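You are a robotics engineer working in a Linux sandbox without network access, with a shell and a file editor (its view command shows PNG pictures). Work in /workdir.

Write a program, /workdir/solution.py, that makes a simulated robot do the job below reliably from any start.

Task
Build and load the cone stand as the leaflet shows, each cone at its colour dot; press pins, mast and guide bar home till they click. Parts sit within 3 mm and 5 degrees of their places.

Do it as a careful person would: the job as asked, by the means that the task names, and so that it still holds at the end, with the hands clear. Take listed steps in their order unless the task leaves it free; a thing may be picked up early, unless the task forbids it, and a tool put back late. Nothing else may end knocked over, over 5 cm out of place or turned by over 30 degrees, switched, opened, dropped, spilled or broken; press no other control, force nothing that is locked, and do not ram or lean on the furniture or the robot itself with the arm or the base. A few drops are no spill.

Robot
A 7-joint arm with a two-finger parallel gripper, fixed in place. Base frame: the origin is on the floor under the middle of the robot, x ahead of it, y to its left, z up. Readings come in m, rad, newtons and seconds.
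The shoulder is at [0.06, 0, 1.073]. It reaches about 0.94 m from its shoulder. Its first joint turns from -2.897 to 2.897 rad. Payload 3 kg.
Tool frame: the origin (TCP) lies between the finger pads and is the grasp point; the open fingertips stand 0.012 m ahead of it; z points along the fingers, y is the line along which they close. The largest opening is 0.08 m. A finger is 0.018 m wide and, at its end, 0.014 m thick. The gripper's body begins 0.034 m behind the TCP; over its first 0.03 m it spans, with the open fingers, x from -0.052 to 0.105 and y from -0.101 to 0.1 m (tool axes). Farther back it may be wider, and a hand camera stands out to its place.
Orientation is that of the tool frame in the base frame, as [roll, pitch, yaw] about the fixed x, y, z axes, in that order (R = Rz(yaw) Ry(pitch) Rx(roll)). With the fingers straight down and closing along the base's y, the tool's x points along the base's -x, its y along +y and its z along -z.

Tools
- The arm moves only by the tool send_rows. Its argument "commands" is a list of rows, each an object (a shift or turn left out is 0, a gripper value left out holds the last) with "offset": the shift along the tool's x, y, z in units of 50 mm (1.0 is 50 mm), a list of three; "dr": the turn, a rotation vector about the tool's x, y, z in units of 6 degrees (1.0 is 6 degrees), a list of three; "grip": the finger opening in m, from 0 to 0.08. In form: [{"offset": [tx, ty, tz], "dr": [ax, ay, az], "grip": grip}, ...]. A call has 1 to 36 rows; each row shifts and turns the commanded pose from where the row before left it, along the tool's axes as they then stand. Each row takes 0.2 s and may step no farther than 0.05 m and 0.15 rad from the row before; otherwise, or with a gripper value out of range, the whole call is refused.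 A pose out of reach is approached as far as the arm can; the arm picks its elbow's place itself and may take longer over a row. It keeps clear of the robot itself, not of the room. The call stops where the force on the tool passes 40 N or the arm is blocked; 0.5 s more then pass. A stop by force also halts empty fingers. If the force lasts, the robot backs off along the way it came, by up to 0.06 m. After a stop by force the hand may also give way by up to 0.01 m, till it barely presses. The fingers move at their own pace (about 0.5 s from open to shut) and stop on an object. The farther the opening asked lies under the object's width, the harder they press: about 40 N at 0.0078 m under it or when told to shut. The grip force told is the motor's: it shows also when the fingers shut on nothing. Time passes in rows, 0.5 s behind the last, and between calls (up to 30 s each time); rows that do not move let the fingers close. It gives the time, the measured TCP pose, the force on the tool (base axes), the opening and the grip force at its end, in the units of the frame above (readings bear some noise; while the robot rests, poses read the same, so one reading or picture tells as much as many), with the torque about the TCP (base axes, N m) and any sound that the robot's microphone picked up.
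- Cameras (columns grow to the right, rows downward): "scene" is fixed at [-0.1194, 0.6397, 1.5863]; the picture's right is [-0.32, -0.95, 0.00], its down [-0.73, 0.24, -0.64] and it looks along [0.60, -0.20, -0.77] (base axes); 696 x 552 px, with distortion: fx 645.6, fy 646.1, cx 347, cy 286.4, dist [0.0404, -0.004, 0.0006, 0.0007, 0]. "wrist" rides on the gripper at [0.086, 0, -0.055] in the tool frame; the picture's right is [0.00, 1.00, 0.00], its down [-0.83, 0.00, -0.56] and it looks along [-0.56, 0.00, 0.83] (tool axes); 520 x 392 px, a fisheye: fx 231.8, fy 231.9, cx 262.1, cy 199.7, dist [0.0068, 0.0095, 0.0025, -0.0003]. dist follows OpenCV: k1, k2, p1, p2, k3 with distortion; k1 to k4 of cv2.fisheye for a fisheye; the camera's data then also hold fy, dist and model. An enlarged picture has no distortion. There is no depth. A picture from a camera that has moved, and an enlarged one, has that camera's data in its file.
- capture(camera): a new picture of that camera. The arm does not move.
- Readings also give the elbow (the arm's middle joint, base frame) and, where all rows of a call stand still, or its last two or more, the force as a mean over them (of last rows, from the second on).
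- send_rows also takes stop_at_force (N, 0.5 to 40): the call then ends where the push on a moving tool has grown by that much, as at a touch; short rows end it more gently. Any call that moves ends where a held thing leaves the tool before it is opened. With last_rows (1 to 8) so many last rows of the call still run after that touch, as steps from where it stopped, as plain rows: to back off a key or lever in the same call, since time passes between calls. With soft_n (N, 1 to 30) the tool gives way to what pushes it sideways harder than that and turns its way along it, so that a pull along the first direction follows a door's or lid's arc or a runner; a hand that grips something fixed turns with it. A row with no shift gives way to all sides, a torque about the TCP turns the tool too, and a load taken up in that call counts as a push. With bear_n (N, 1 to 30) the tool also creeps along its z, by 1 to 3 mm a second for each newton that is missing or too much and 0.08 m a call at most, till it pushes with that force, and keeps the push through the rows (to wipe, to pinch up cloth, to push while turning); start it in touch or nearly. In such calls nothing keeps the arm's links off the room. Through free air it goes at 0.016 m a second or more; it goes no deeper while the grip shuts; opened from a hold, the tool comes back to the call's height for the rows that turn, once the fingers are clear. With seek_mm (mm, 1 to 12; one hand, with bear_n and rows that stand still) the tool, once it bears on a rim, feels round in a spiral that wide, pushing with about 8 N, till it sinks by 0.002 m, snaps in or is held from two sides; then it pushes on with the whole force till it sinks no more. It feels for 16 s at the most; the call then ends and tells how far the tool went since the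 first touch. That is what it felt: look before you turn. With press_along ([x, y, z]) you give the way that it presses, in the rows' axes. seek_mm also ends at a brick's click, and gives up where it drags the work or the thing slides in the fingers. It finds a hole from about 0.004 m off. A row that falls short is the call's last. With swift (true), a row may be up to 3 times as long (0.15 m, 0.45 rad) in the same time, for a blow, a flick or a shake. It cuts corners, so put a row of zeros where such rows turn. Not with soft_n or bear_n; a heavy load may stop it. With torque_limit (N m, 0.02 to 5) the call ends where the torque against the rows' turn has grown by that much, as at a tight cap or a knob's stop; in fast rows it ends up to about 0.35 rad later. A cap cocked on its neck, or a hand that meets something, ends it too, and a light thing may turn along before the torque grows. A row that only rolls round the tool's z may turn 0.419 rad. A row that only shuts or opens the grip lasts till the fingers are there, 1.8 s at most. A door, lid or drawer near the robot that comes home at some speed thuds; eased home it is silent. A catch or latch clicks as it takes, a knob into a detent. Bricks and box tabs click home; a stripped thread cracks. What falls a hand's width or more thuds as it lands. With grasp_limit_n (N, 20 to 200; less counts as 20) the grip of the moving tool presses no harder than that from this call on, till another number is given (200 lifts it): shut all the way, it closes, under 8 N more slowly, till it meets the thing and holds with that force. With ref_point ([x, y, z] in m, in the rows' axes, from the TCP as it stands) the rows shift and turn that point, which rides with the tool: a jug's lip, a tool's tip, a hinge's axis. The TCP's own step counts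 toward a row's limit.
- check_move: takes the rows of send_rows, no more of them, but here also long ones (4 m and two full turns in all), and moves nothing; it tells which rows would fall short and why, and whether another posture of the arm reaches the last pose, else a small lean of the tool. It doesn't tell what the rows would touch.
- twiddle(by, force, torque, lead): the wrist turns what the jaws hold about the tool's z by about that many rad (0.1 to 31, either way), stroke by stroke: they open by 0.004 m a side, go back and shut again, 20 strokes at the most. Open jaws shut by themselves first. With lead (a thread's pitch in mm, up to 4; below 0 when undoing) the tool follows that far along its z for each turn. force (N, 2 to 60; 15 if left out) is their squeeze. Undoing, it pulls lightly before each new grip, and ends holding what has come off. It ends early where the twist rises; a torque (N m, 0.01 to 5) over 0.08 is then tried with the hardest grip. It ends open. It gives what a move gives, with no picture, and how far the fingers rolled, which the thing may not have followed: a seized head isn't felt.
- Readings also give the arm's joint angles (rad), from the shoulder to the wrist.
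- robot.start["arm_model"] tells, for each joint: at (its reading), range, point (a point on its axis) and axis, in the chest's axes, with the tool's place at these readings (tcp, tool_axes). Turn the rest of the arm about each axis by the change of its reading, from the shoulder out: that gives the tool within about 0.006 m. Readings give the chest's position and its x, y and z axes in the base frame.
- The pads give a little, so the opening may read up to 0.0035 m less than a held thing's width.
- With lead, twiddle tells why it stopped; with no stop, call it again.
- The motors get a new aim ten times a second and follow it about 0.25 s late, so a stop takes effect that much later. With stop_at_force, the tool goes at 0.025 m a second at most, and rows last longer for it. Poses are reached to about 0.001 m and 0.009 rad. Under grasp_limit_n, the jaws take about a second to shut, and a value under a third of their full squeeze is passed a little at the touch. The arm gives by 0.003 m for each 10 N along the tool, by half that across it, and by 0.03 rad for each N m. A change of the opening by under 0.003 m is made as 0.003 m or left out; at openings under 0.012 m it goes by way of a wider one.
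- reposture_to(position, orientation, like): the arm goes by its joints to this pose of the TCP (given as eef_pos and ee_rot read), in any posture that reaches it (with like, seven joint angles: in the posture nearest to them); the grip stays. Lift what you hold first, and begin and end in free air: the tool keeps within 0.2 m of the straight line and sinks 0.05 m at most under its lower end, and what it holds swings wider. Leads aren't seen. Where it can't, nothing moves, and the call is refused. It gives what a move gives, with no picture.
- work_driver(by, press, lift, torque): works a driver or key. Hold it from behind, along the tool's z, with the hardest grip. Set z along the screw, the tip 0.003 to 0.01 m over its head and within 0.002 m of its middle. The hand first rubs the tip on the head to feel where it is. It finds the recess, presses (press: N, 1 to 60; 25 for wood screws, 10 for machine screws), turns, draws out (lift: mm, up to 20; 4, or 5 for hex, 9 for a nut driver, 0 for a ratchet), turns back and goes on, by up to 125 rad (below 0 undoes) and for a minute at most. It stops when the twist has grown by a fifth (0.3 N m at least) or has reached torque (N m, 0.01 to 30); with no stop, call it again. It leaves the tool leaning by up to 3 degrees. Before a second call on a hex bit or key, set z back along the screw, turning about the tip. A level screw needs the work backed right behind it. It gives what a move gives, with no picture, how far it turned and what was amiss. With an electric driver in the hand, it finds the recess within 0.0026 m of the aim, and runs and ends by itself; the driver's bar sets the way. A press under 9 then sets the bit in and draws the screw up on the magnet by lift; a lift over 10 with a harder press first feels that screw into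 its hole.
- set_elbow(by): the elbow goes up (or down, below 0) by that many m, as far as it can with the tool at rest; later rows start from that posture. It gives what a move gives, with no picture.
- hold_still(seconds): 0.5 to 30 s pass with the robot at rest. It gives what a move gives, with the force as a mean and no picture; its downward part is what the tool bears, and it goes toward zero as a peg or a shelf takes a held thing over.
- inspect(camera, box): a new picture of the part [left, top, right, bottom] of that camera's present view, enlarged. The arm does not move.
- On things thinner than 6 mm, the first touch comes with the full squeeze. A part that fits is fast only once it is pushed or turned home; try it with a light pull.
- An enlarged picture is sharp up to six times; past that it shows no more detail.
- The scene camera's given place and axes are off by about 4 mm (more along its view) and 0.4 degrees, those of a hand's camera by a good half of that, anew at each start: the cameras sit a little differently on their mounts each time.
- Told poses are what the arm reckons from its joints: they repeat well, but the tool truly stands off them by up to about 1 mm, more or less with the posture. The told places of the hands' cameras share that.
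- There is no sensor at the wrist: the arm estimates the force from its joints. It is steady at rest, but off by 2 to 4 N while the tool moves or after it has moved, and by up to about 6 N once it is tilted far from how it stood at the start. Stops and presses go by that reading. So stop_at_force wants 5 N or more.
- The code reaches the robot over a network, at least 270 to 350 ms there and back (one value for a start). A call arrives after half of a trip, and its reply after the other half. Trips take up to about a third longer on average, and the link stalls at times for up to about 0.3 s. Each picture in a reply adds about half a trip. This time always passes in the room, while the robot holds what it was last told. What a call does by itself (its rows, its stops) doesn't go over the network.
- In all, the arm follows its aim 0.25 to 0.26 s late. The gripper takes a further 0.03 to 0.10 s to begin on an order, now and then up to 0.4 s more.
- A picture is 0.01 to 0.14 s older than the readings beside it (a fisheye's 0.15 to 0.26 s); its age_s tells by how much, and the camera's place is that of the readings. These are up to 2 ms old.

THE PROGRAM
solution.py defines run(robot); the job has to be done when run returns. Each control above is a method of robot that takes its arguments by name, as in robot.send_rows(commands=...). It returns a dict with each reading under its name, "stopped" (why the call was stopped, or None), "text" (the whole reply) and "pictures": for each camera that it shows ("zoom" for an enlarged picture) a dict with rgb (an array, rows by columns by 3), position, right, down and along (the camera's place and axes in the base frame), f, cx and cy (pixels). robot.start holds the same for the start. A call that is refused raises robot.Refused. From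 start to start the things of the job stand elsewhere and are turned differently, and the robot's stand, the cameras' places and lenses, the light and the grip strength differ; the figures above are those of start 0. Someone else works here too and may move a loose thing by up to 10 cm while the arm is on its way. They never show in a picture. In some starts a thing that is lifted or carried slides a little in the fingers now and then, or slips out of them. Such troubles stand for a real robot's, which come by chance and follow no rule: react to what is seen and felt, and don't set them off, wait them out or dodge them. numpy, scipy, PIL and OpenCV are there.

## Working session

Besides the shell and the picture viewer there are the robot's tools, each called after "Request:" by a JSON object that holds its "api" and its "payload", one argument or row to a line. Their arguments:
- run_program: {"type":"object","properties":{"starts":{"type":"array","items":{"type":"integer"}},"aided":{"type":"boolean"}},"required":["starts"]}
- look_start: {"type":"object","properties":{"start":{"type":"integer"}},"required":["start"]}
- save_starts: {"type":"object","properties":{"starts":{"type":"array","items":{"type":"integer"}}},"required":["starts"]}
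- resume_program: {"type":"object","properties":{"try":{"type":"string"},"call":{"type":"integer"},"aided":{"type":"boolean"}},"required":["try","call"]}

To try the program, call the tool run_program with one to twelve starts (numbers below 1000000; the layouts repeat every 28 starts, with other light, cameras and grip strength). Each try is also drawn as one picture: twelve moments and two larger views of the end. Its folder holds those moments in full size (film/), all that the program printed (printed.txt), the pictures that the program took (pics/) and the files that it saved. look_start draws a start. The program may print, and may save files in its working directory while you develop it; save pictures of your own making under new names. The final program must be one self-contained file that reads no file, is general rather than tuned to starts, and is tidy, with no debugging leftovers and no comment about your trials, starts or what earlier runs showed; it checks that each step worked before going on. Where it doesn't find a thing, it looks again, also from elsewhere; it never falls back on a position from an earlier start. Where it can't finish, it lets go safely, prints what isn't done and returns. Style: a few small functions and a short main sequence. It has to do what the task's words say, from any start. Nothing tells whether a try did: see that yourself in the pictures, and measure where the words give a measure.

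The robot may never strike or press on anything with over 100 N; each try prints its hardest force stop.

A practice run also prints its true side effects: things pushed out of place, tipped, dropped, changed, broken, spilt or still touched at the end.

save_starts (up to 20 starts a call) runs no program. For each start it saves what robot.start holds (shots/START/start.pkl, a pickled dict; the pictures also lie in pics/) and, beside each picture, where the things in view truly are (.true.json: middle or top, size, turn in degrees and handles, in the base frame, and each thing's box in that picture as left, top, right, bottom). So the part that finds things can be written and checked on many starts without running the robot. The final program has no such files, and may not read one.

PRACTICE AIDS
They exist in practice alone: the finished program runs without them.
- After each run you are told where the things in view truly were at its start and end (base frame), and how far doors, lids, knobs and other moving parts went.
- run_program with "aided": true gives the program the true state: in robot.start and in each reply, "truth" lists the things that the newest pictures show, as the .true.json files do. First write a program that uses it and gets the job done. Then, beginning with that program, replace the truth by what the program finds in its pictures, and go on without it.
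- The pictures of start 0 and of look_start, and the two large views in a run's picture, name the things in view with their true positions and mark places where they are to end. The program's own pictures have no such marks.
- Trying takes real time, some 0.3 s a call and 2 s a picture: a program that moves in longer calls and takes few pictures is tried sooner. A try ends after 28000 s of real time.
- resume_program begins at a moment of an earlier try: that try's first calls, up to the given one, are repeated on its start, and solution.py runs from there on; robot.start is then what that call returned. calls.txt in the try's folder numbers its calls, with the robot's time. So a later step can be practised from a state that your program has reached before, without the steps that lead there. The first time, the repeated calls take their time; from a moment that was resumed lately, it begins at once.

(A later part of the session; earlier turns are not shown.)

Request:
{"api": "run_program", "payload": {
  "starts": [56,31],
  "aided": true
}}

```text
start 56: the program ran to its end; ended at 423 s after 213 calls; force stops 0; side effects: stand guide is still touched; picture: runs/012_start56/film.png
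truly, at the start (base frame, m): felt pad middle [0.739, 0.414, 0.76], turned -45.0 degrees; cone holder middle [0.623, 0.316, 0.769], turned -141.0 degrees; overlock cone middle [0.234, 0.712, 0.804], turned -45.0 degrees; felt pad middle [0.804, 0.349, 0.76], turned -45.0 degrees; cone holder middle [0.537, 0.318, 0.769], turned 0.0 degrees; overlock cone middle [0.366, 0.667, 0.804], turned -132.0 degrees; felt pad middle [0.675, 0.35, 0.76], turned -45.0 degrees; cone holder middle [0.634, 0.25, 0.769], turned -162.0 degrees; overlock cone middle [0.236, 0.584, 0.804], turned 112.0 degrees; felt pad middle [0.74, 0.285, 0.76], turned -45.0 degrees; cone holder middle [0.46, 0.341, 0.769], turned -146.0 degrees; overlock cone middle [0.301, 0.774, 0.804], turned -45.0 degrees; spool pin middle [0.315, 0.513, 0.791], turned -45.0 degrees; spool pin middle [0.35, 0.477, 0.791], turned -45.0 degrees; spool pin middle [0.385, 0.442, 0.791], turned -45.0 degrees; spool pin middle [0.421, 0.407, 0.791], turned -45.0 degrees
truly, at the end (base frame, m): felt pad middle [0.51, 0.461, 0.775], turned 1.0 degrees; cone holder middle [0.564, 0.405, 0.799], turned -118.0 degrees; overlock cone middle [0.234, 0.712, 0.804], turned -45.0 degrees; felt pad middle [0.564, 0.405, 0.775], turned 30.0 degrees; cone holder middle [0.455, 0.516, 0.799], turned 15.0 degrees; overlock cone middle [0.366, 0.667, 0.804], turned -132.0 degrees; felt pad middle [0.399, 0.571, 0.775], turned 0.0 degrees; cone holder middle [0.51, 0.461, 0.799], turned -163.0 degrees; overlock cone middle [0.236, 0.584, 0.804], turned 112.0 degrees; felt pad middle [0.454, 0.516, 0.775], turned 0.0 degrees; cone holder middle [0.399, 0.572, 0.799], turned -132.0 degrees; overlock cone middle [0.301, 0.774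, 0.804], turned -45.0 degrees; spool pin middle [0.399, 0.572, 0.798], turned -60.0 degrees; spool pin middle [0.454, 0.516, 0.798], turned -60.0 degrees; spool pin middle [0.51, 0.461, 0.798], turned -75.0 degrees; spool pin middle [0.564, 0.405, 0.798], turned -45.0 degrees
none is in sight and within reach 12
there is no room to set it down 12
solution.py:63: RuntimeWarning: overflow encountered in matmul
  return Pose(-self.p @ self.R, self.R.T)
solution.py:59: RuntimeWarning: invalid value encountered in matmul
  return np.asarray(points) @ self.R.T + self.p
solution.py:59: RuntimeWarning: overflow encountered in matmul
  return np.asarray(points) @ self.R.T + self.p
solution.py:56: RuntimeWarning: overflow encountered in matmul
  return Pose(self(other.p), self.R @ other.R)
solution.py:59: RuntimeWarning: invalid value encountered in add
  return np.asarray(points) @ self.R.T + self.p
solution.py:56: RuntimeWarning: invalid value encountered in matmul
  return Pose(self(other.p), self.R @ other.R)
solution.py:727: RuntimeWarning: invalid value encountered in cast
  return tuple(np.clip((points[:, :2] - self.CORNER) / self.CELL, 0, self.SIZE - 1).astype(int).T)
^^^^^^^^^^^^^^^^^^^^^^^^^^^^^^^^^^^^
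  File "solution.py", line 1030, in persist
    return action(bench, *arguments)
  File "solution.py", line 1023, in set_aside
    lower(bench, pick(bench, part, grasp), spot, 0)
    ~~~~~^^^^^^^^^^^^^^^^^^^^^^^^^^^^^^^^^^^^^^^^^^
  File "solution.py", line 965, in lower
    release = plan_release(arm.joints, bench.relief(), load, target.pose)
  File "solution.py", line 768, in plan_release
    return best_pose(joints, relief, poses, hand(kind.opening), kind.slide)
  File "solution.py", line 751, in best_pose
    rise = max(relief.lift(points, 4 * MM) + 2 * MM, 0)
               ~~~~~~~~~~~^^^^^^^^^^^^^^^^
  File "solution.py", line 735, in lift
    return (self.widened[margin][self.index(points)] - points[:, 2]).max()
            ~~~~~~~~~~~~~~~~~~~~^^^^^^^^^^^^^^^^^^^^
IndexError: index -9223372036854775808 is out of bounds for axis 0 with size 700

start 31: the program ran to its end; ended at 315 s after 153 calls; force stops 0; side effects: none; picture: runs/012_start31/film.png
truly, at the start (base frame, m): felt pad middle [0.703, 0.378, 0.76], turned -45.0 degrees; cone holder middle [0.486, 0.276, 0.769], turned 11.0 degrees; overlock cone middle [0.129, 0.667, 0.804], turned 50.0 degrees; felt pad middle [0.769, 0.313, 0.76], turned -45.0 degrees; cone holder middle [0.584, 0.222, 0.769], turned -120.0 degrees; overlock cone middle [0.302, 0.646, 0.804], turned -48.0 degrees; felt pad middle [0.64, 0.315, 0.76], turned -45.0 degrees; cone holder middle [0.559, 0.295, 0.769], turned 137.0 degrees; overlock cone middle [0.2, 0.535, 0.804], turned 152.0 degrees; felt pad middle [0.705, 0.25, 0.76], turned -45.0 degrees; cone holder middle [0.535, 0.14, 0.765], turned -56.0 degrees; overlock cone middle [0.258, 0.786, 0.804], turned 133.0 degrees; spool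 pin middle [0.279, 0.477, 0.791], turned -45.0 degrees; spool pin middle [0.315, 0.442, 0.791], turned -45.0 degrees; spool pin middle [0.35, 0.407, 0.791], turned -45.0 degrees; spool pin middle [0.385, 0.371, 0.791], turned -45.0 degrees
truly, at the end (base frame, m): felt pad middle [0.412, 0.435, 0.775], turned 81.0 degrees; cone holder middle [0.486, 0.276, 0.769], turned 11.0 degrees; overlock cone middle [0.129, 0.667, 0.804], turned 50.0 degrees; felt pad middle [0.769, 0.313, 0.76], turned -45.0 degrees; cone holder middle [0.584, 0.222, 0.769], turned -120.0 degrees; overlock cone middle [0.302, 0.646, 0.804], turned -48.0 degrees; felt pad middle [0.363, 0.536, 0.775], turned 0.0 degrees; cone holder middle [0.559, 0.295, 0.769], turned 137.0 degrees; felt pad middle [0.385, 0.401, 0.765], turned -97.0 degrees; cone holder middle [0.535, 0.14, 0.765], turned -56.0 degrees; overlock cone middle [0.258, 0.786, 0.804], turned 133.0 degrees; spool pin middle [0.363, 0.535, 0.798], turned -76.0 degrees; spool pin middle [0.419, 0.481, 0.797], turned -75.0 degrees; spool pin middle [0.474, 0.426, 0.798], turned -75.0 degrees; spool pin middle [0.529, 0.371, 0.798], turned -45.0 degrees; guide mast middle [0.654, 0.428, 0.854], turned -45.0 degrees
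it does not go in 5
it has slipped from the fingers 5
the arm was stopped on its way 5
not done: the arm was stopped on its way
```

```bash
cd /workdir; cut -c1-200 runs/012_start56/notes.txt | head -150
```

```text
[18] base [481.  489.2 771.6] 6 0.2086
[18] stock pin(16,-102,-22|0) pin(-34,-102,-22|0) pin(-134,-102,-22|0) pin(-84,-102,-22|0) fel(328,39,-16|0) fel(236,128,-16|0) fel(236,39,-16|1) fel(328,128,-16|0) hol(90,-120,-22|1) hol(161,-81,-22|
[18] CHOOSE pin [-133.9 -101.8  -22.1] cost 0.00 rise 0 120 0
[20] pick q 0.65 [-0.9  0.7  0.3] 0.7081
[23] grip 0.0082 35.8
[25] hand q 0.73 [ 1.3 -0.1 -0.7] [ 1.1 -0.1 -0.7] [-0.  -0.2 -0. ] 0.0082 36.1
[27] down 4.5 of 0.0 [0.3 0.4] [-0.   0.2] [1.2, -2.6, 2.4] False 105
[28] press 5.0 [0.2 0.2 0. ] [0.1, -4.2, 9.5] False
[29] press 9.0 [ 0.2  0.5 -1. ] [-1.0, -4.6, 14.0] False
[30]   HEARD snap
[30] press 13.0 [ 0.8  0.7 -4.7] [0.7, -4.1, 15.5] True
[34] check q 0.73 [-0.3  0.6  0.8] 0.1795
[34] CHOOSE pin [ -83.9 -101.7  -22. ] cost 0.00 rise 0 120 0
[36] pick q 0.65 [-0.9  0.9  0.4] 0.838
[39] grip 0.0082 35.5
[41] hand q 0.74 [ 0.9 -0.1 -0.5] [ 0.9 -0.1 -0.5] [-0. -0.  0.] 0.0082 35.8
[43] down 2.5 of 0.0 [ 0.5 -0.6] [-0.2  0.4] [2.3, -1.0, -1.1] False 105
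[44] press 5.0 [ 0.2  0.3 -0. ] [1.1, -2.6, 5.9] False
[45]   HEARD snap
[45] press 9.0 [ 0.5  0.7 -2.2] [-0.3, -3.7, 10.7] True
[49] check q 0.73 [-0.4  0.9  0.6] 0.193
[49] CHOOSE pin [ -34.4 -101.7  -21.7] cost 0.01 rise 0 120 0
[51] pick q 0.68 [-0.5  0.6  0.3] 0.7329
[54] grip 0.0082 35.5
[56] hand q 0.70 [ 0.8 -0.1 -0.4] [ 0.7 -0.1 -0.4] [-0.  -0.1 -0. ] 0.0082 36.3
[58] down 4.5 of 0.0 [-0.3 -0.1] [-0.4 -0.1] [-1.4, 0.2, -1.8] False 91
[59] press 5.0 [ 0.3  0.3 -0. ] [-3.4, -2.2, 7.5] False
[60] press 9.0 [ 0.7  0.8 -1.2] [-4.0, -4.5, 12.4] False
[61]   HEARD snap
[61] press 13.0 [ 0.9  0.8 -4.8] [-1.8, -4.6, 12.8] True
[65] check q 0.72 [0.2 0.6 0.7] 0.297
[65] CHOOSE pin [  15.7 -102.   -21.8] cost 0.00 rise 0 90 0
[67] pick q 0.68 [-0.5  1.   0.5] 0.9947
[70] grip 0.0082 35.7
[72] hand q 0.75 [ 0.7 -0.1 -0.2] [ 0.7 -0.1 -0.2] [-0. -0. -0.] 0.0082 35.9
[74] down 7.8 of 0.0 [-0.1 -0.4] [-0.1 -0.2] [0.0, -1.4, -2.6] False 90
[75] press 5.0 [ 0.3  0.2 -1.7] [0.7, -1.4, 4.0] False
[76] press 9.0 [ 0.5  0.3 -3.2] [-1.1, -3.2, 7.1] False
[77]   HEARD snap
[77] press 13.0 [ 0.4  0.4 -7.3] [-0.5, -2.8, 10.4] True
[81] check q 0.73 [-0.3  0.5  1.1] 0.5581
[81] CHOOSE felt pad [235.8  38.8 -16.2] cost 0.68 rise 0 75 1
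[83] pick q 0.69 [-1.3 -0.7  2.6] 0.5034
[86] grip 0.0496 2.9
[88] hand q 0.39 [-1.3  0.1  0.9] [-1.3  0.1  0.9] [-0.1 -0.1  0. ] 0.0496 2.9
[90] down 30.8 of 30.9 [ 0.1 -0.1] [ 0.6 -0.6] [0.8, -1.9, 3.1] False 120
[93] check q 0.70 [ 0.6 -0.7  2. ] 0.1604
[93] CHOOSE felt pad [327.8  38.8 -16.1] cost 0.68 rise 0 75 0
[95] pick q 0.68 [-1.  -0.6  2.1] 0.3018
[98]   STOPPED stopped in row 4: the held thing left the tool; the commanded pose is now the measured one
[98] grip 0.0496 3.3
[100] hand q 0.38 [-1.   0.1  1. ] [-1.   0.1  1. ] [ 0.2 -0.1 -0. ] 0.0496 2.8
[102] down 30.4 of 30.8 [0.1 0.2] [-0.2  0.1] [1.6, -1.4, 2.2] False 120
[105] check q 0.70 [ 0.4 -1.   1.7] 0.1905
[105] CHOOSE felt pad [235.8 128.2 -15.8] cost 1.76 rise 1 135 10
[107] pick q 0.66 [0.2 0.1 1.7] 0.4136
[110] grip 0.0493 2.5
[112] hand q 0.39 [-1.3  0.   1.5] [-1.3  0.   1.5] [-0.1 -0.2  0. ] 0.0493 1.9
[114] down 31.4 of 31.5 [-0.   0.1] [0.3 0.2] [-0.2, -1.1, 2.8] False 180
[117] check q 0.67 [1.7 0.3 1.8] 0.0978
[117] CHOOSE felt pad [327.8 128.5 -15.9] cost 1.69 rise 1 45 10
[119] pick q 0.68 [-1.8 -0.1  1.8] 0.4278
[122] grip 0.0496 2.0
[124] hand q 0.42 [-1.4 -0.1  1.6] [-1.4 -0.   1.6] [-0.3 -0.2 -0. ] 0.0496 2.0
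[126] down 31.4 of 31.5 [ 0.2 -0.1] [0.4 0.1] [-2.0, -0.6, 1.4] False 120
[129] check q 0.69 [ 0.7 -1.4  1.8] 0.1493
[129] CHOOSE holder [  89.6 -120.2  -22.5] cost 0.11 rise 0 90 1
[131] pick q 0.60 [-0.2 -1.   2.3] 0.7062
[134] grip 0.0316 36.1
[136] hand q 0.62 [-0.2 -0.2  1. ] [-0.3  0.1  1. ] [-0.7 -0.1  0. ] 0.0316 36.4
[138] down 3.1 of 3.9 [ 0.8 -0.2] [-0.   0.1] [1.9, -2.6, 2.1] False 105
[141] check q 0.47 [-0.1 -0.8  2.3] 0.4962
[141] CHOOSE holder [160.7 -81.1 -22.5] cost 0.11 rise 0 75 1
[143] pick q 0.60 [-1.  -1.1  2.1] 0.5514
[146] grip 0.032 36.5
[148] hand q 0.58 [-0.3 -0.2  0.8] [-0.4 -0.1  0.8] [-0.1 -0.2  0. ] 0.032 35.9
[150] down 3.8 of 3.9 [-0.1  0.2] [ 0.5 -0.4] [-0.3, -1.1, 2.2] False 90
[153] check q 0.44 [ 0.4 -1.4  2.6] 0.5079
[153] CHOOSE holder [277.6 -60.8 -22.7] cost 0.12 rise 0 90 1
[155] pick q 0.59 [-0.7 -1.1  2.3] 0.8173
[158] grip 0.0323 35.6
[160] hand q 0.60 [-0.4 -0.1  0.5] [-0.4 -0.2  0.5] [ 0.1 -0.   0. ] 0.0323 36.8
[162] down 3.2 of 3.3 [-0.3 -0.3] [ 0.5 -0.3] [-0.1, -1.6, 2.7] False 90
[165] check q 0.44 [ 0.4 -1.1  2.7] 0.6636
[165] CHOOSE holder [222.5 -22.  -22.5] cost 0.12 rise 0 45 2
[167] pick q 0.64 [-1.3 -0.7  2.2] 1.2965
[170] grip 0.0303 35.9
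[172] hand q 0.62 [-1.8  0.1  1.5] [-1.5 -0.4  1.5] [1.1 0.7 0. ] 0.0303 36.4
[174] down 2.4 of 3.0 [-0.6  0.2] [-1.  -2.4] [-0.1, -2.6, 2.2] False 59
[177] check q 0.41 [-0.9 -2.3  2.2] 0.1305
[177] TROUBLE none is in sight and within reach
[190] stock pur(-333,-17,-23|0) yel(-207,43,-23|1) tea(-241,-107,-22|0) red(-330,73,-24|0) mas(166,130,-22|0) gui(-30,135,-24|1)
[190] CHOOSE guide bar [-30.3 135.3 -24.2] cost 0.53 rise 0 -180 1
[192] pick q 0.37 [-0.7 -1.1  1.1] 0.9937
[195] grip 0.0153 36.2
[195] TROUBLE there is no room to set it down
[208] stock pur(-333,-17,-24|0) yel(-207,43,-24|1) tea(-241,-107,-22|0) red(-330,74,-24|0) mas(166,130,-22|0) gui(-29,135,-24|1)
[208] CHOOSE guide bar [-29.4 135.4 -24.2] cost 0.46 rise 0 -180 1
[210] pick q 0.39 [ 0.4 -0.8  1. ] 0.8309
[213] grip 0.0153 35.8
```

```bash
cd /workdir && ls -la . src w && cat build.sh && wc -l src/*
```

```text
.:
total 92
drwxr-xr-x  8 agent agent  4096 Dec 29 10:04 .
drwxr-xr-x 22 root  root   4096 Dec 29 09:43 ..
-rwxr-xr-x  1 agent agent    60 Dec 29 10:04 build.sh
drwxr-xr-x  2 agent agent  4096 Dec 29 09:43 pics
drwxr-xr-x 23 agent agent  4096 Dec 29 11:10 runs
drwxr-xr-x 16 agent agent  4096 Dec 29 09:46 shots
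-rw-r--r--  1 agent agent 52868 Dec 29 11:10 solution.py
drwxr-xr-x  2 agent agent  4096 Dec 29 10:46 src
drwxr-xr-x  3 agent agent  4096 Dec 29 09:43 start0
drwxr-xr-x  2 agent agent  4096 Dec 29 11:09 w

src:
total 76
drwxr-xr-x 2 agent agent 4096 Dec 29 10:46 .
drwxr-xr-x 8 agent agent 4096 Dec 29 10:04 ..
-rw-r--r-- 1 agent agent 1942 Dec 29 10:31 10_head.py
-rw-r--r-- 1 agent agent 2278 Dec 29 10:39 20_shapes.py
-rw-r--r-- 1 agent agent 5014 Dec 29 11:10 25_kit.py
-rw-r--r-- 1 agent agent 2941 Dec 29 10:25 30_camera.py
-rw-r--r-- 1 agent agent 5221 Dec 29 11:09 40_fit.py
-rw-r--r-- 1 agent agent 7281 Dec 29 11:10 50_arm.py
-rw-r--r-- 1 agent agent 2790 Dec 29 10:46 60_base.py
-rw-r--r-- 1 agent agent 7373 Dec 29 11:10 70_survey.py
-rw-r--r-- 1 agent agent 5342 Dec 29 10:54 80_plan.py
-rw-r--r-- 1 agent agent 3622 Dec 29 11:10 85_bench.py
-rw-r--r-- 1 agent agent 7652 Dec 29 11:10 90_job.py

w:
total 4232
drwxr-xr-x 2 agent agent    4096 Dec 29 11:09 .
drwxr-xr-x 8 agent agent    4096 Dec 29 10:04 ..
-rw-r--r-- 1 agent agent 1141838 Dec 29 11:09 a.png
-rw-r--r-- 1 agent agent 3015554 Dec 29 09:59 b.png
-rw-r--r-- 1 agent agent    1878 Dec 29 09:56 ba.py
-rw-r--r-- 1 agent agent    1144 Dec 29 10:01 ba2.py
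-rw-r--r-- 1 agent agent    1412 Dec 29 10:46 dbg.py
-rw-r--r-- 1 agent agent    2294 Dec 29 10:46 dev.py
-rw-r--r-- 1 agent agent    1095 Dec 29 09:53 e1.py
-rw-r--r-- 1 agent agent    1166 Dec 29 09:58 e2.py
-rw-r--r-- 1 agent agent    4324 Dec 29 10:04 e3.py
-rw-r--r-- 1 agent agent    1185 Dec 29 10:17 e4.py
-rw-r--r-- 1 agent agent     473 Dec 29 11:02 e5.py
-rw-r--r-- 1 agent agent    3912 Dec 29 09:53 lib0.py
-rw-r--r-- 1 agent agent    3053 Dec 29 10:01 meas.py
-rw-r--r-- 1 agent agent    2747 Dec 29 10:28 meas2.py
-rw-r--r-- 1 agent agent    2081 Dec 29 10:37 meas3.py
-rw-r--r-- 1 agent agent     999 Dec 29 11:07 meas4.py
-rw-r--r-- 1 agent agent     637 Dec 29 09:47 mont.py
-rw-r--r-- 1 agent agent     176 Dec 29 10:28 mount0.npy
-rw-r--r-- 1 agent agent    2678 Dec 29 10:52 o1.txt
-rw-r--r-- 1 agent agent     974 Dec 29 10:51 o2.txt
-rw-r--r-- 1 agent agent     468 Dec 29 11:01 show.py
-rw-r--r-- 1 agent agent     516 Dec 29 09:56 t1.py
-rw-r--r-- 1 agent agent    1439 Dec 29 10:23 t10.py
-rw-r--r-- 1 agent agent    1281 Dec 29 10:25 t11.py
-rw-r--r-- 1 agent agent    1215 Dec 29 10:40 t12.py
-rw-r--r-- 1 agent agent     601 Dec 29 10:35 t13.py
-rw-r--r-- 1 agent agent     291 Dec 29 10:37 t14.py
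-rw-r--r-- 1 agent agent     650 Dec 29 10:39 t15.py
-rw-r--r-- 1 agent agent     730 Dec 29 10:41 t16.py
-rw-r--r-- 1 agent agent    2444 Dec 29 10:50 t17.py
-rw-r--r-- 1 agent agent     374 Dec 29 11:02 t18.py
-rw-r--r-- 1 agent agent     728 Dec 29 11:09 t19.py
-rw-r--r-- 1 agent agent     924 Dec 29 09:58 t2.py
-rw-r--r-- 1 agent agent     880 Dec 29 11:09 t20.py
-rw-r--r-- 1 agent agent    1000 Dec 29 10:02 t3.py
-rw-r--r-- 1 agent agent     856 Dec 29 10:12 t4.py
-rw-r--r-- 1 agent agent    1806 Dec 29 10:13 t5.py
-rw-r--r-- 1 agent agent     423 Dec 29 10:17 t6.py
-rw-r--r-- 1 agent agent     677 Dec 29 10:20 t7.py
-rw-r--r-- 1 agent agent     728 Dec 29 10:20 t8.py
-rw-r--r-- 1 agent agent    1650 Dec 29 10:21 t9.py
#!/bin/sh
cd /workdir; cat src/[0-9]*.py "$@" > solution.py
   76 src/10_head.py
   50 src/20_shapes.py
   97 src/25_kit.py
   63 src/30_camera.py
   93 src/40_fit.py
  150 src/50_arm.py
   56 src/60_base.py
  129 src/70_survey.py
   98 src/80_plan.py
   69 src/85_bench.py
  173 src/90_job.py
 1054 total
```

```bash
cd /workdir && cat src/10_head.py src/20_shapes.py src/25_kit.py src/30_camera.py
```

```text
"""Build and load the overlock cone stand: pins, felt pads, holders, cones, mast, guide bar.

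Parts are found with the wrist camera by fitting their outlines, measured again in the hand,
set down by feel and checked by sight.  Lengths are in metres and angles in radians.
"""
import itertools
from collections import namedtuple
from dataclasses import dataclass

import cv2
import numpy as np
from scipy import ndimage
from scipy.optimize import least_squares
from scipy.spatial import cKDTree
from scipy.spatial.transform import Rotation

MM = 0.001
DEG = np.pi / 180
X, Y, Z = np.eye(3)


class Trouble(Exception):
    """A step did not work."""


# ---------------------------------------------------------------- geometry

def unit(v):
    return v / np.maximum(np.linalg.norm(v, axis=-1, keepdims=True), 1e-12)


def turn(vector):
    return cv2.Rodrigues(np.asarray(vector, float))[0]


def angle(a, b):
    return np.arccos(np.clip(unit(a) @ unit(b), -1, 1))


def swing(a, b):
    """The shortest rotation that takes direction a to direction b."""
    return turn(unit(np.cross(a, b)) * angle(a, b))


def grid(*ranges):
    return np.array(list(itertools.product(*ranges)), float)


class Pose:
    """A place p and axes R; pose @ pose chains them and pose(points) maps points."""

    def __init__(self, p, R=np.eye(3)):
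        self.p, self.R = np.array(p, float), np.array(R, float)

    def __matmul__(self, other):
        return Pose(self(other.p), self.R @ other.R)

    def __call__(self, points):
        return np.asarray(points) @ self.R.T + self.p

    @property
    def inv(self):
        return Pose(-self.p @ self.R, self.R.T)

    @property
    def axis(self):
        return self.R[:, 2]

    def shifted(self, by):
        return Pose(self.p + by, self.R)

    def nudged(self, step):
        """Shifted by step[:3] and turned by step[3:], in its own axes."""
        return self @ Pose(step[:3], turn(step[3:]))


# ---------------------------------------------------------------- shapes

Shape = namedtuple("Shape", "skin at along face_a face_b convex sharp")
ROUND = np.array([(np.cos(a), np.sin(a)) for a in np.arange(48) * 7.5 * DEG])


def oblong(x, y):
    return np.array([(x, y), (-x, y), (-x, -y), (x, -y)]) / 2


def dotted(start, end, pitch):
    count = max(int(np.ceil(np.linalg.norm(end - start, axis=-1).max() / pitch)), 1)
    return np.linspace(start, end, 2 * count + 1)[1::2]


def solid(section, profile, pose=Pose((0, 0, 0)), pitch=2 * MM):
    """Points on the skin and the edges of a cross-section swept along a profile of (scale, height) in mm.

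    The profile runs up the outside.  Its first and last entries only tell how the faces go on.
    """
    rings = np.array([np.c_[section * s, np.full(len(section), z)] for s, z in profile]) * MM
    after = np.roll(rings, -1, 1)
    faces = unit(np.cross(after[:-1] - rings[1:], after[1:] - rings[:-1]))
    found = []

    def add(start, end, a, b, convex):
        found.extend((at, unit(end - start), a, b, convex, a @ b < 0.8) for at in dotted(start, end, pitch))

    for i, j in itertools.product(range(1, len(rings) - 1), range(len(section))):
        below, above = faces[i - 1, j], faces[i, j]
        add(rings[i, j], after[i, j], below, above, (rings[i + 1, j] - rings[i, j]) @ below < 0)
        if i < len(rings) - 2 and profile[i + 1][1] > profile[i][1]:
            add(rings[i, j], rings[i + 1, j], faces[i, j - 1], above, True)
    loops = dotted(rings, after, pitch).swapaxes(0, 1)
    skin = np.concatenate([dotted(a, b, pitch).reshape(-1, 3) for a, b in zip(loops, loops[1:])])
    skin = skin[np.unique(np.round(2 * skin / pitch), axis=0, return_index=True)[1]]
    at, along, a, b, convex, sharp = map(np.array, zip(*found))
    return Shape(pose(skin), pose(at), along @ pose.R.T, a @ pose.R.T, b @ pose.R.T, convex, sharp)


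def joined(*solids):
    return Shape(*map(np.concatenate, zip(*solids)))


def block(x, y, z, pitch=4):
    """Points on the faces of a box that spans the given ranges in mm."""
    points = grid(*(np.linspace(a, b, int(np.ceil((b - a) / pitch)) + 1) for a, b in (x, y, z)))
    return points[(points == points.min(0)).any(1) | (points == points.max(0)).any(1)] * MM


# ---------------------------------------------------------------- the kit

# The base's frame has its origin in the middle of its top, x along the row of holes and y toward the mast.
# A part's own frame has its origin under its foot and z along its axis.
BOARD, TABLE = -22 * MM, -32 * MM
HOLES = grid([-117, -39, 39, 117], [0], [0]) * MM
DOTS = HOLES - 34.5 * MM * Y
SOCKET = np.array([0, 58, 0]) * MM
RACK = grid([-135, -85, -35, 15], [-101], [-21.5]) * MM
PEGS = grid([235, 327], [39, 129], [-15.5]) * MM
STAND = np.array([165, 129, -22]) * MM
FIXTURES = np.r_[block((-392, 392), (-152, 172), (-23, -22), 2), block((-156, 156), (-41, 41), (-1, 0), 2),
                 block((-20, 20), (41, 74), (9, 10), 2), block((-152, 32), (-113, -89), (-11, -10), 2),
                 block((152, 178), (116, 142), (1, 2), 2), block((-113, -101), (122, 146), (-5, -4), 2),
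                 block((41, 53), (122, 146), (-5, -4), 2),
                 *(peg + block((-4, 4), (-4, 4), (7, 8), 2) for peg in PEGS)]

PIN_SHAPE = solid(ROUND, [(0, 0), (3, 0), (4, 1.3), (4, 82.7), (2.4, 85), (0, 85)])
PAD_SHAPE = solid(ROUND, [(4.5, 1), (5.2, 0), (27.6, 0), (27.6, 8), (5.2, 8), (4.5, 7)])
HOLDER_SHAPE = joined(solid(ROUND, [(4.3, 1), (4.3, 0), (17.5, 0), (17.5, 8.3), (11.8, 40), (11.7, 40.5)]),
                      solid(ROUND, [(10.3, 39), (10.3, 40), (4.3, 40), (4.3, 39)]))
CONE_SHAPE = solid(ROUND, [(0, 0), (26.2, 0), (26.2, 6), (27.2, 16.7), (21, 91), (12.4, 101), (11.3, 110),
                           (8.2, 110), (8.2, 100)])
MAST_SHAPE = solid(oblong(12, 8), [(0, 0), (0.85, 0), (1, 1), (1, 209), (0.85, 210), (0, 210)])
BAR_SHAPE = joined(solid(oblong(12, 6), [(0, -129), (1, -129), (1, 129), (0, 129)],
                         Pose(Z * 23 * MM, np.c_[Y, Z, X]), 4 * MM),
                   solid(oblong(19.6, 15), [(0, 0), (1, 0), (1, 18), (1, 19)]),
                   *(solid(ROUND[::3], [(4.5, 0.7), (4.5, -0.7), (6, -0.7), (6, 0.7), (4.5, 0.7), (4.5, -0.7)],
                           Pose(hole + Z * 31.7 * MM, np.c_[Z, X, Y])) for hole in HOLES))

# Colours: log red over green, log blue over green and log brightness, each against the board's wood, and tolerances.
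COLOURS = {"table": ((-0.21, 0.08, -0.2), (0.09, 0.12, 0.7)), "green": ((-1.0, -0.3, -1.2), (0.55, 0.3, 0.9)),
           "white": ((-0.11, 0.19, 0.2), (0.08, 0.09, 0.22)), "grey": ((-0.11, 0.25, -0.3), (0.08, 0.08, 0.25)),
           "black": ((-0.03, 0.12, -1.8), (0.22, 0.22, 0.9)),
           "purple": ((0.65, 0.8, -0.85), (0.35, 0.38, 0.8)), "yellow": ((0.12, -0.95, -0.6), (0.2, 0.5, 0.8)),
           "teal": ((-0.87, 0.17, -0.75), (0.42, 0.2, 0.8)), "red": ((1.0, 0.14, -1.1), (0.45, 0.22, 0.8))}


@dataclass(eq=False)
class Kind:
    name: str
    shape: Shape
    length: float
    width: float
    grip: float  # how far over its foot it is held
    seat: float  # how far over the base its foot ends
    entry: float = 70 * MM  # how far over the base its foot first meets what it goes onto or into
    slide: float = 0  # how far it may be left to slide down by itself
    sunk: float = 0  # how much of it is hidden where it stands
    squeeze: float = 0  # the opening that holds it
    round: bool = True
    sides: tuple = (0,)  # the ways in which it can be gripped, in degrees round its axis
    rolls: tuple = (0,)  # how far it lets the closing fingers rock it, in degrees
    clicks: bool = False
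    reversible: bool = False
    colour: str = None

    @property
    def opening(self):
        return min(self.width + 0.024, 0.08)

    @property
    def spins(self):
        """The turns round its axis that leave it as it was."""
        count = 24 if self.round else 2
        return [Pose((0, 0, 0), turn(Z * 2 * np.pi * i / count)) for i in range(count)]


PIN = Kind("pin", PIN_SHAPE, 0.085, 0.008, 0.075, -0.015, entry=0, sunk=0.018, clicks=True)
PAD = Kind("felt pad", PAD_SHAPE, 0.008, 0.055, 0.009, 0, slide=0.045, squeeze=0.049, reversible=True, colour="grey")
HOLDER = Kind("holder", HOLDER_SHAPE, 0.04, 0.033, 0.028, 0.008, slide=0.035, rolls=(0, 10, -10, 20, -20), colour="black")
CONES = [Kind(colour + " cone", CONE_SHAPE, 0.11, 0.046, 0.083, 0.008, slide=0.003, colour=colour)
         for colour in ("purple", "yellow", "teal", "red")]
MAST = Kind("mast", MAST_SHAPE, 0.21, 0.012, 0.198, -0.016, entry=0.01, sunk=0.036, round=False, sides=(0, 90), clicks=True, reversible=True)
BAR = Kind("guide bar", BAR_SHAPE, 0.026, 0.015, 0.021, 0.178, entry=0.194, round=False, rolls=HOLDER.rolls, clicks=True,
           colour="white")


@dataclass(eq=False)
class Part:
    kind: Kind
    pose: Pose

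    @property
    def middle(self):
        return self.pose(Z * self.kind.length / 2)

    @property
    def ends(self):
        """Its pose and, if either end may go first, its pose when turned over."""
        return [self.pose, self.pose @ Pose(Z * self.kind.length, turn(X * np.pi))][:1 + self.kind.reversible]

    @property
    def skin(self):
        return self.pose(self.kind.shape.skin)


# ---------------------------------------------------------------- pictures

class View:
    """A picture and its camera, corrected by `mount` (a shift and a turn in the camera's axes)."""

    def __init__(self, data, mount=np.zeros(6)):
        u, _, v = np.linalg.svd(np.stack([data["right"], data["down"], data["along"]], 1))
        self.told = Pose(data["position"], u @ v)
        self.pose = self.told.nudged(mount)
        self.f = np.array([data["f"], data.get("fy", data["f"])])
        self.centre = np.array([data["cx"], data["cy"]])
        self.model, self.dist = data.get("model"), data.get("dist")
        self.rgb, self.blurs = data["rgb"], {}
        self.hidden = np.zeros(self.rgb.shape[:2], np.uint8)
        if self.model == "fisheye":
            rows, columns = np.indices(self.hidden.shape)
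            self.hidden[np.hypot(columns - data["cx"], rows - data["cy"]) > 1.08 * data["f"]] = 1

    def pixels(self, points):
        q = self.pose.inv(points)
        if self.model == "fisheye":
            r = np.maximum(np.hypot(q[..., 0], q[..., 1]), 1e-9)
            t = np.arctan2(r, q[..., 2])
            flat = q[..., :2] * (t * np.polyval([*self.dist[::-1], 1], t * t) / r)[..., None]
        else:
            flat = q[..., :2] / np.maximum(q[..., 2:], 1e-3)
            if self.model:
                flat = flat * (1 + self.dist[0] * (flat ** 2).sum(-1, keepdims=True))
        return flat * self.f + self.centre

    def on_level(self, pixels, height):
        """The points at a height that the pixels show (not for the fisheye)."""
        flat = (pixels - self.centre) / self.f
        if self.model:
            flat = flat / (1 + self.dist[0] * (flat ** 2).sum(-1, keepdims=True))
        rays = np.c_[flat, np.ones(len(flat))] @ self.pose.R.T
        return self.pose.p + rays * (height - self.pose.p[2]) / np.minimum(rays[:, 2:], -1e-3)

    def hide(self, points):
        """Leave out what the hull of these points covers."""
        points = points[self.pose.inv(points)[:, 2] > 0.005]
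        if len(points):
            hull = cv2.convexHull(np.clip(self.pixels(points), -30000, 30000).astype("i4"))
            cv2.fillConvexPoly(self.hidden, hull, 1)

    def shows(self, pixels):
        height, width = self.hidden.shape
        x, y = np.moveaxis(np.round(pixels).astype(int), -1, 0)
        inside = (x > 1) & (y > 1) & (x < width - 2) & (y < height - 2)
        return inside & (self.hidden[np.clip(y, 0, height - 1), np.clip(x, 0, width - 1)] == 0)

    def blurred(self, sigma):
        level = max(-1, round(2 * np.log2(sigma)))
        if level not in self.blurs:
            self.blurs[level] = cv2.GaussianBlur(self.rgb.astype("f4"), (0, 0), 2 ** (level / 2))
        return self.blurs[level]


def sample(image, pixels):
    """The image's values at a table of pixels."""
    return cv2.remap(image, pixels.astype("f4"), None, cv2.INTER_LINEAR, borderMode=cv2.BORDER_REPLICATE)
```

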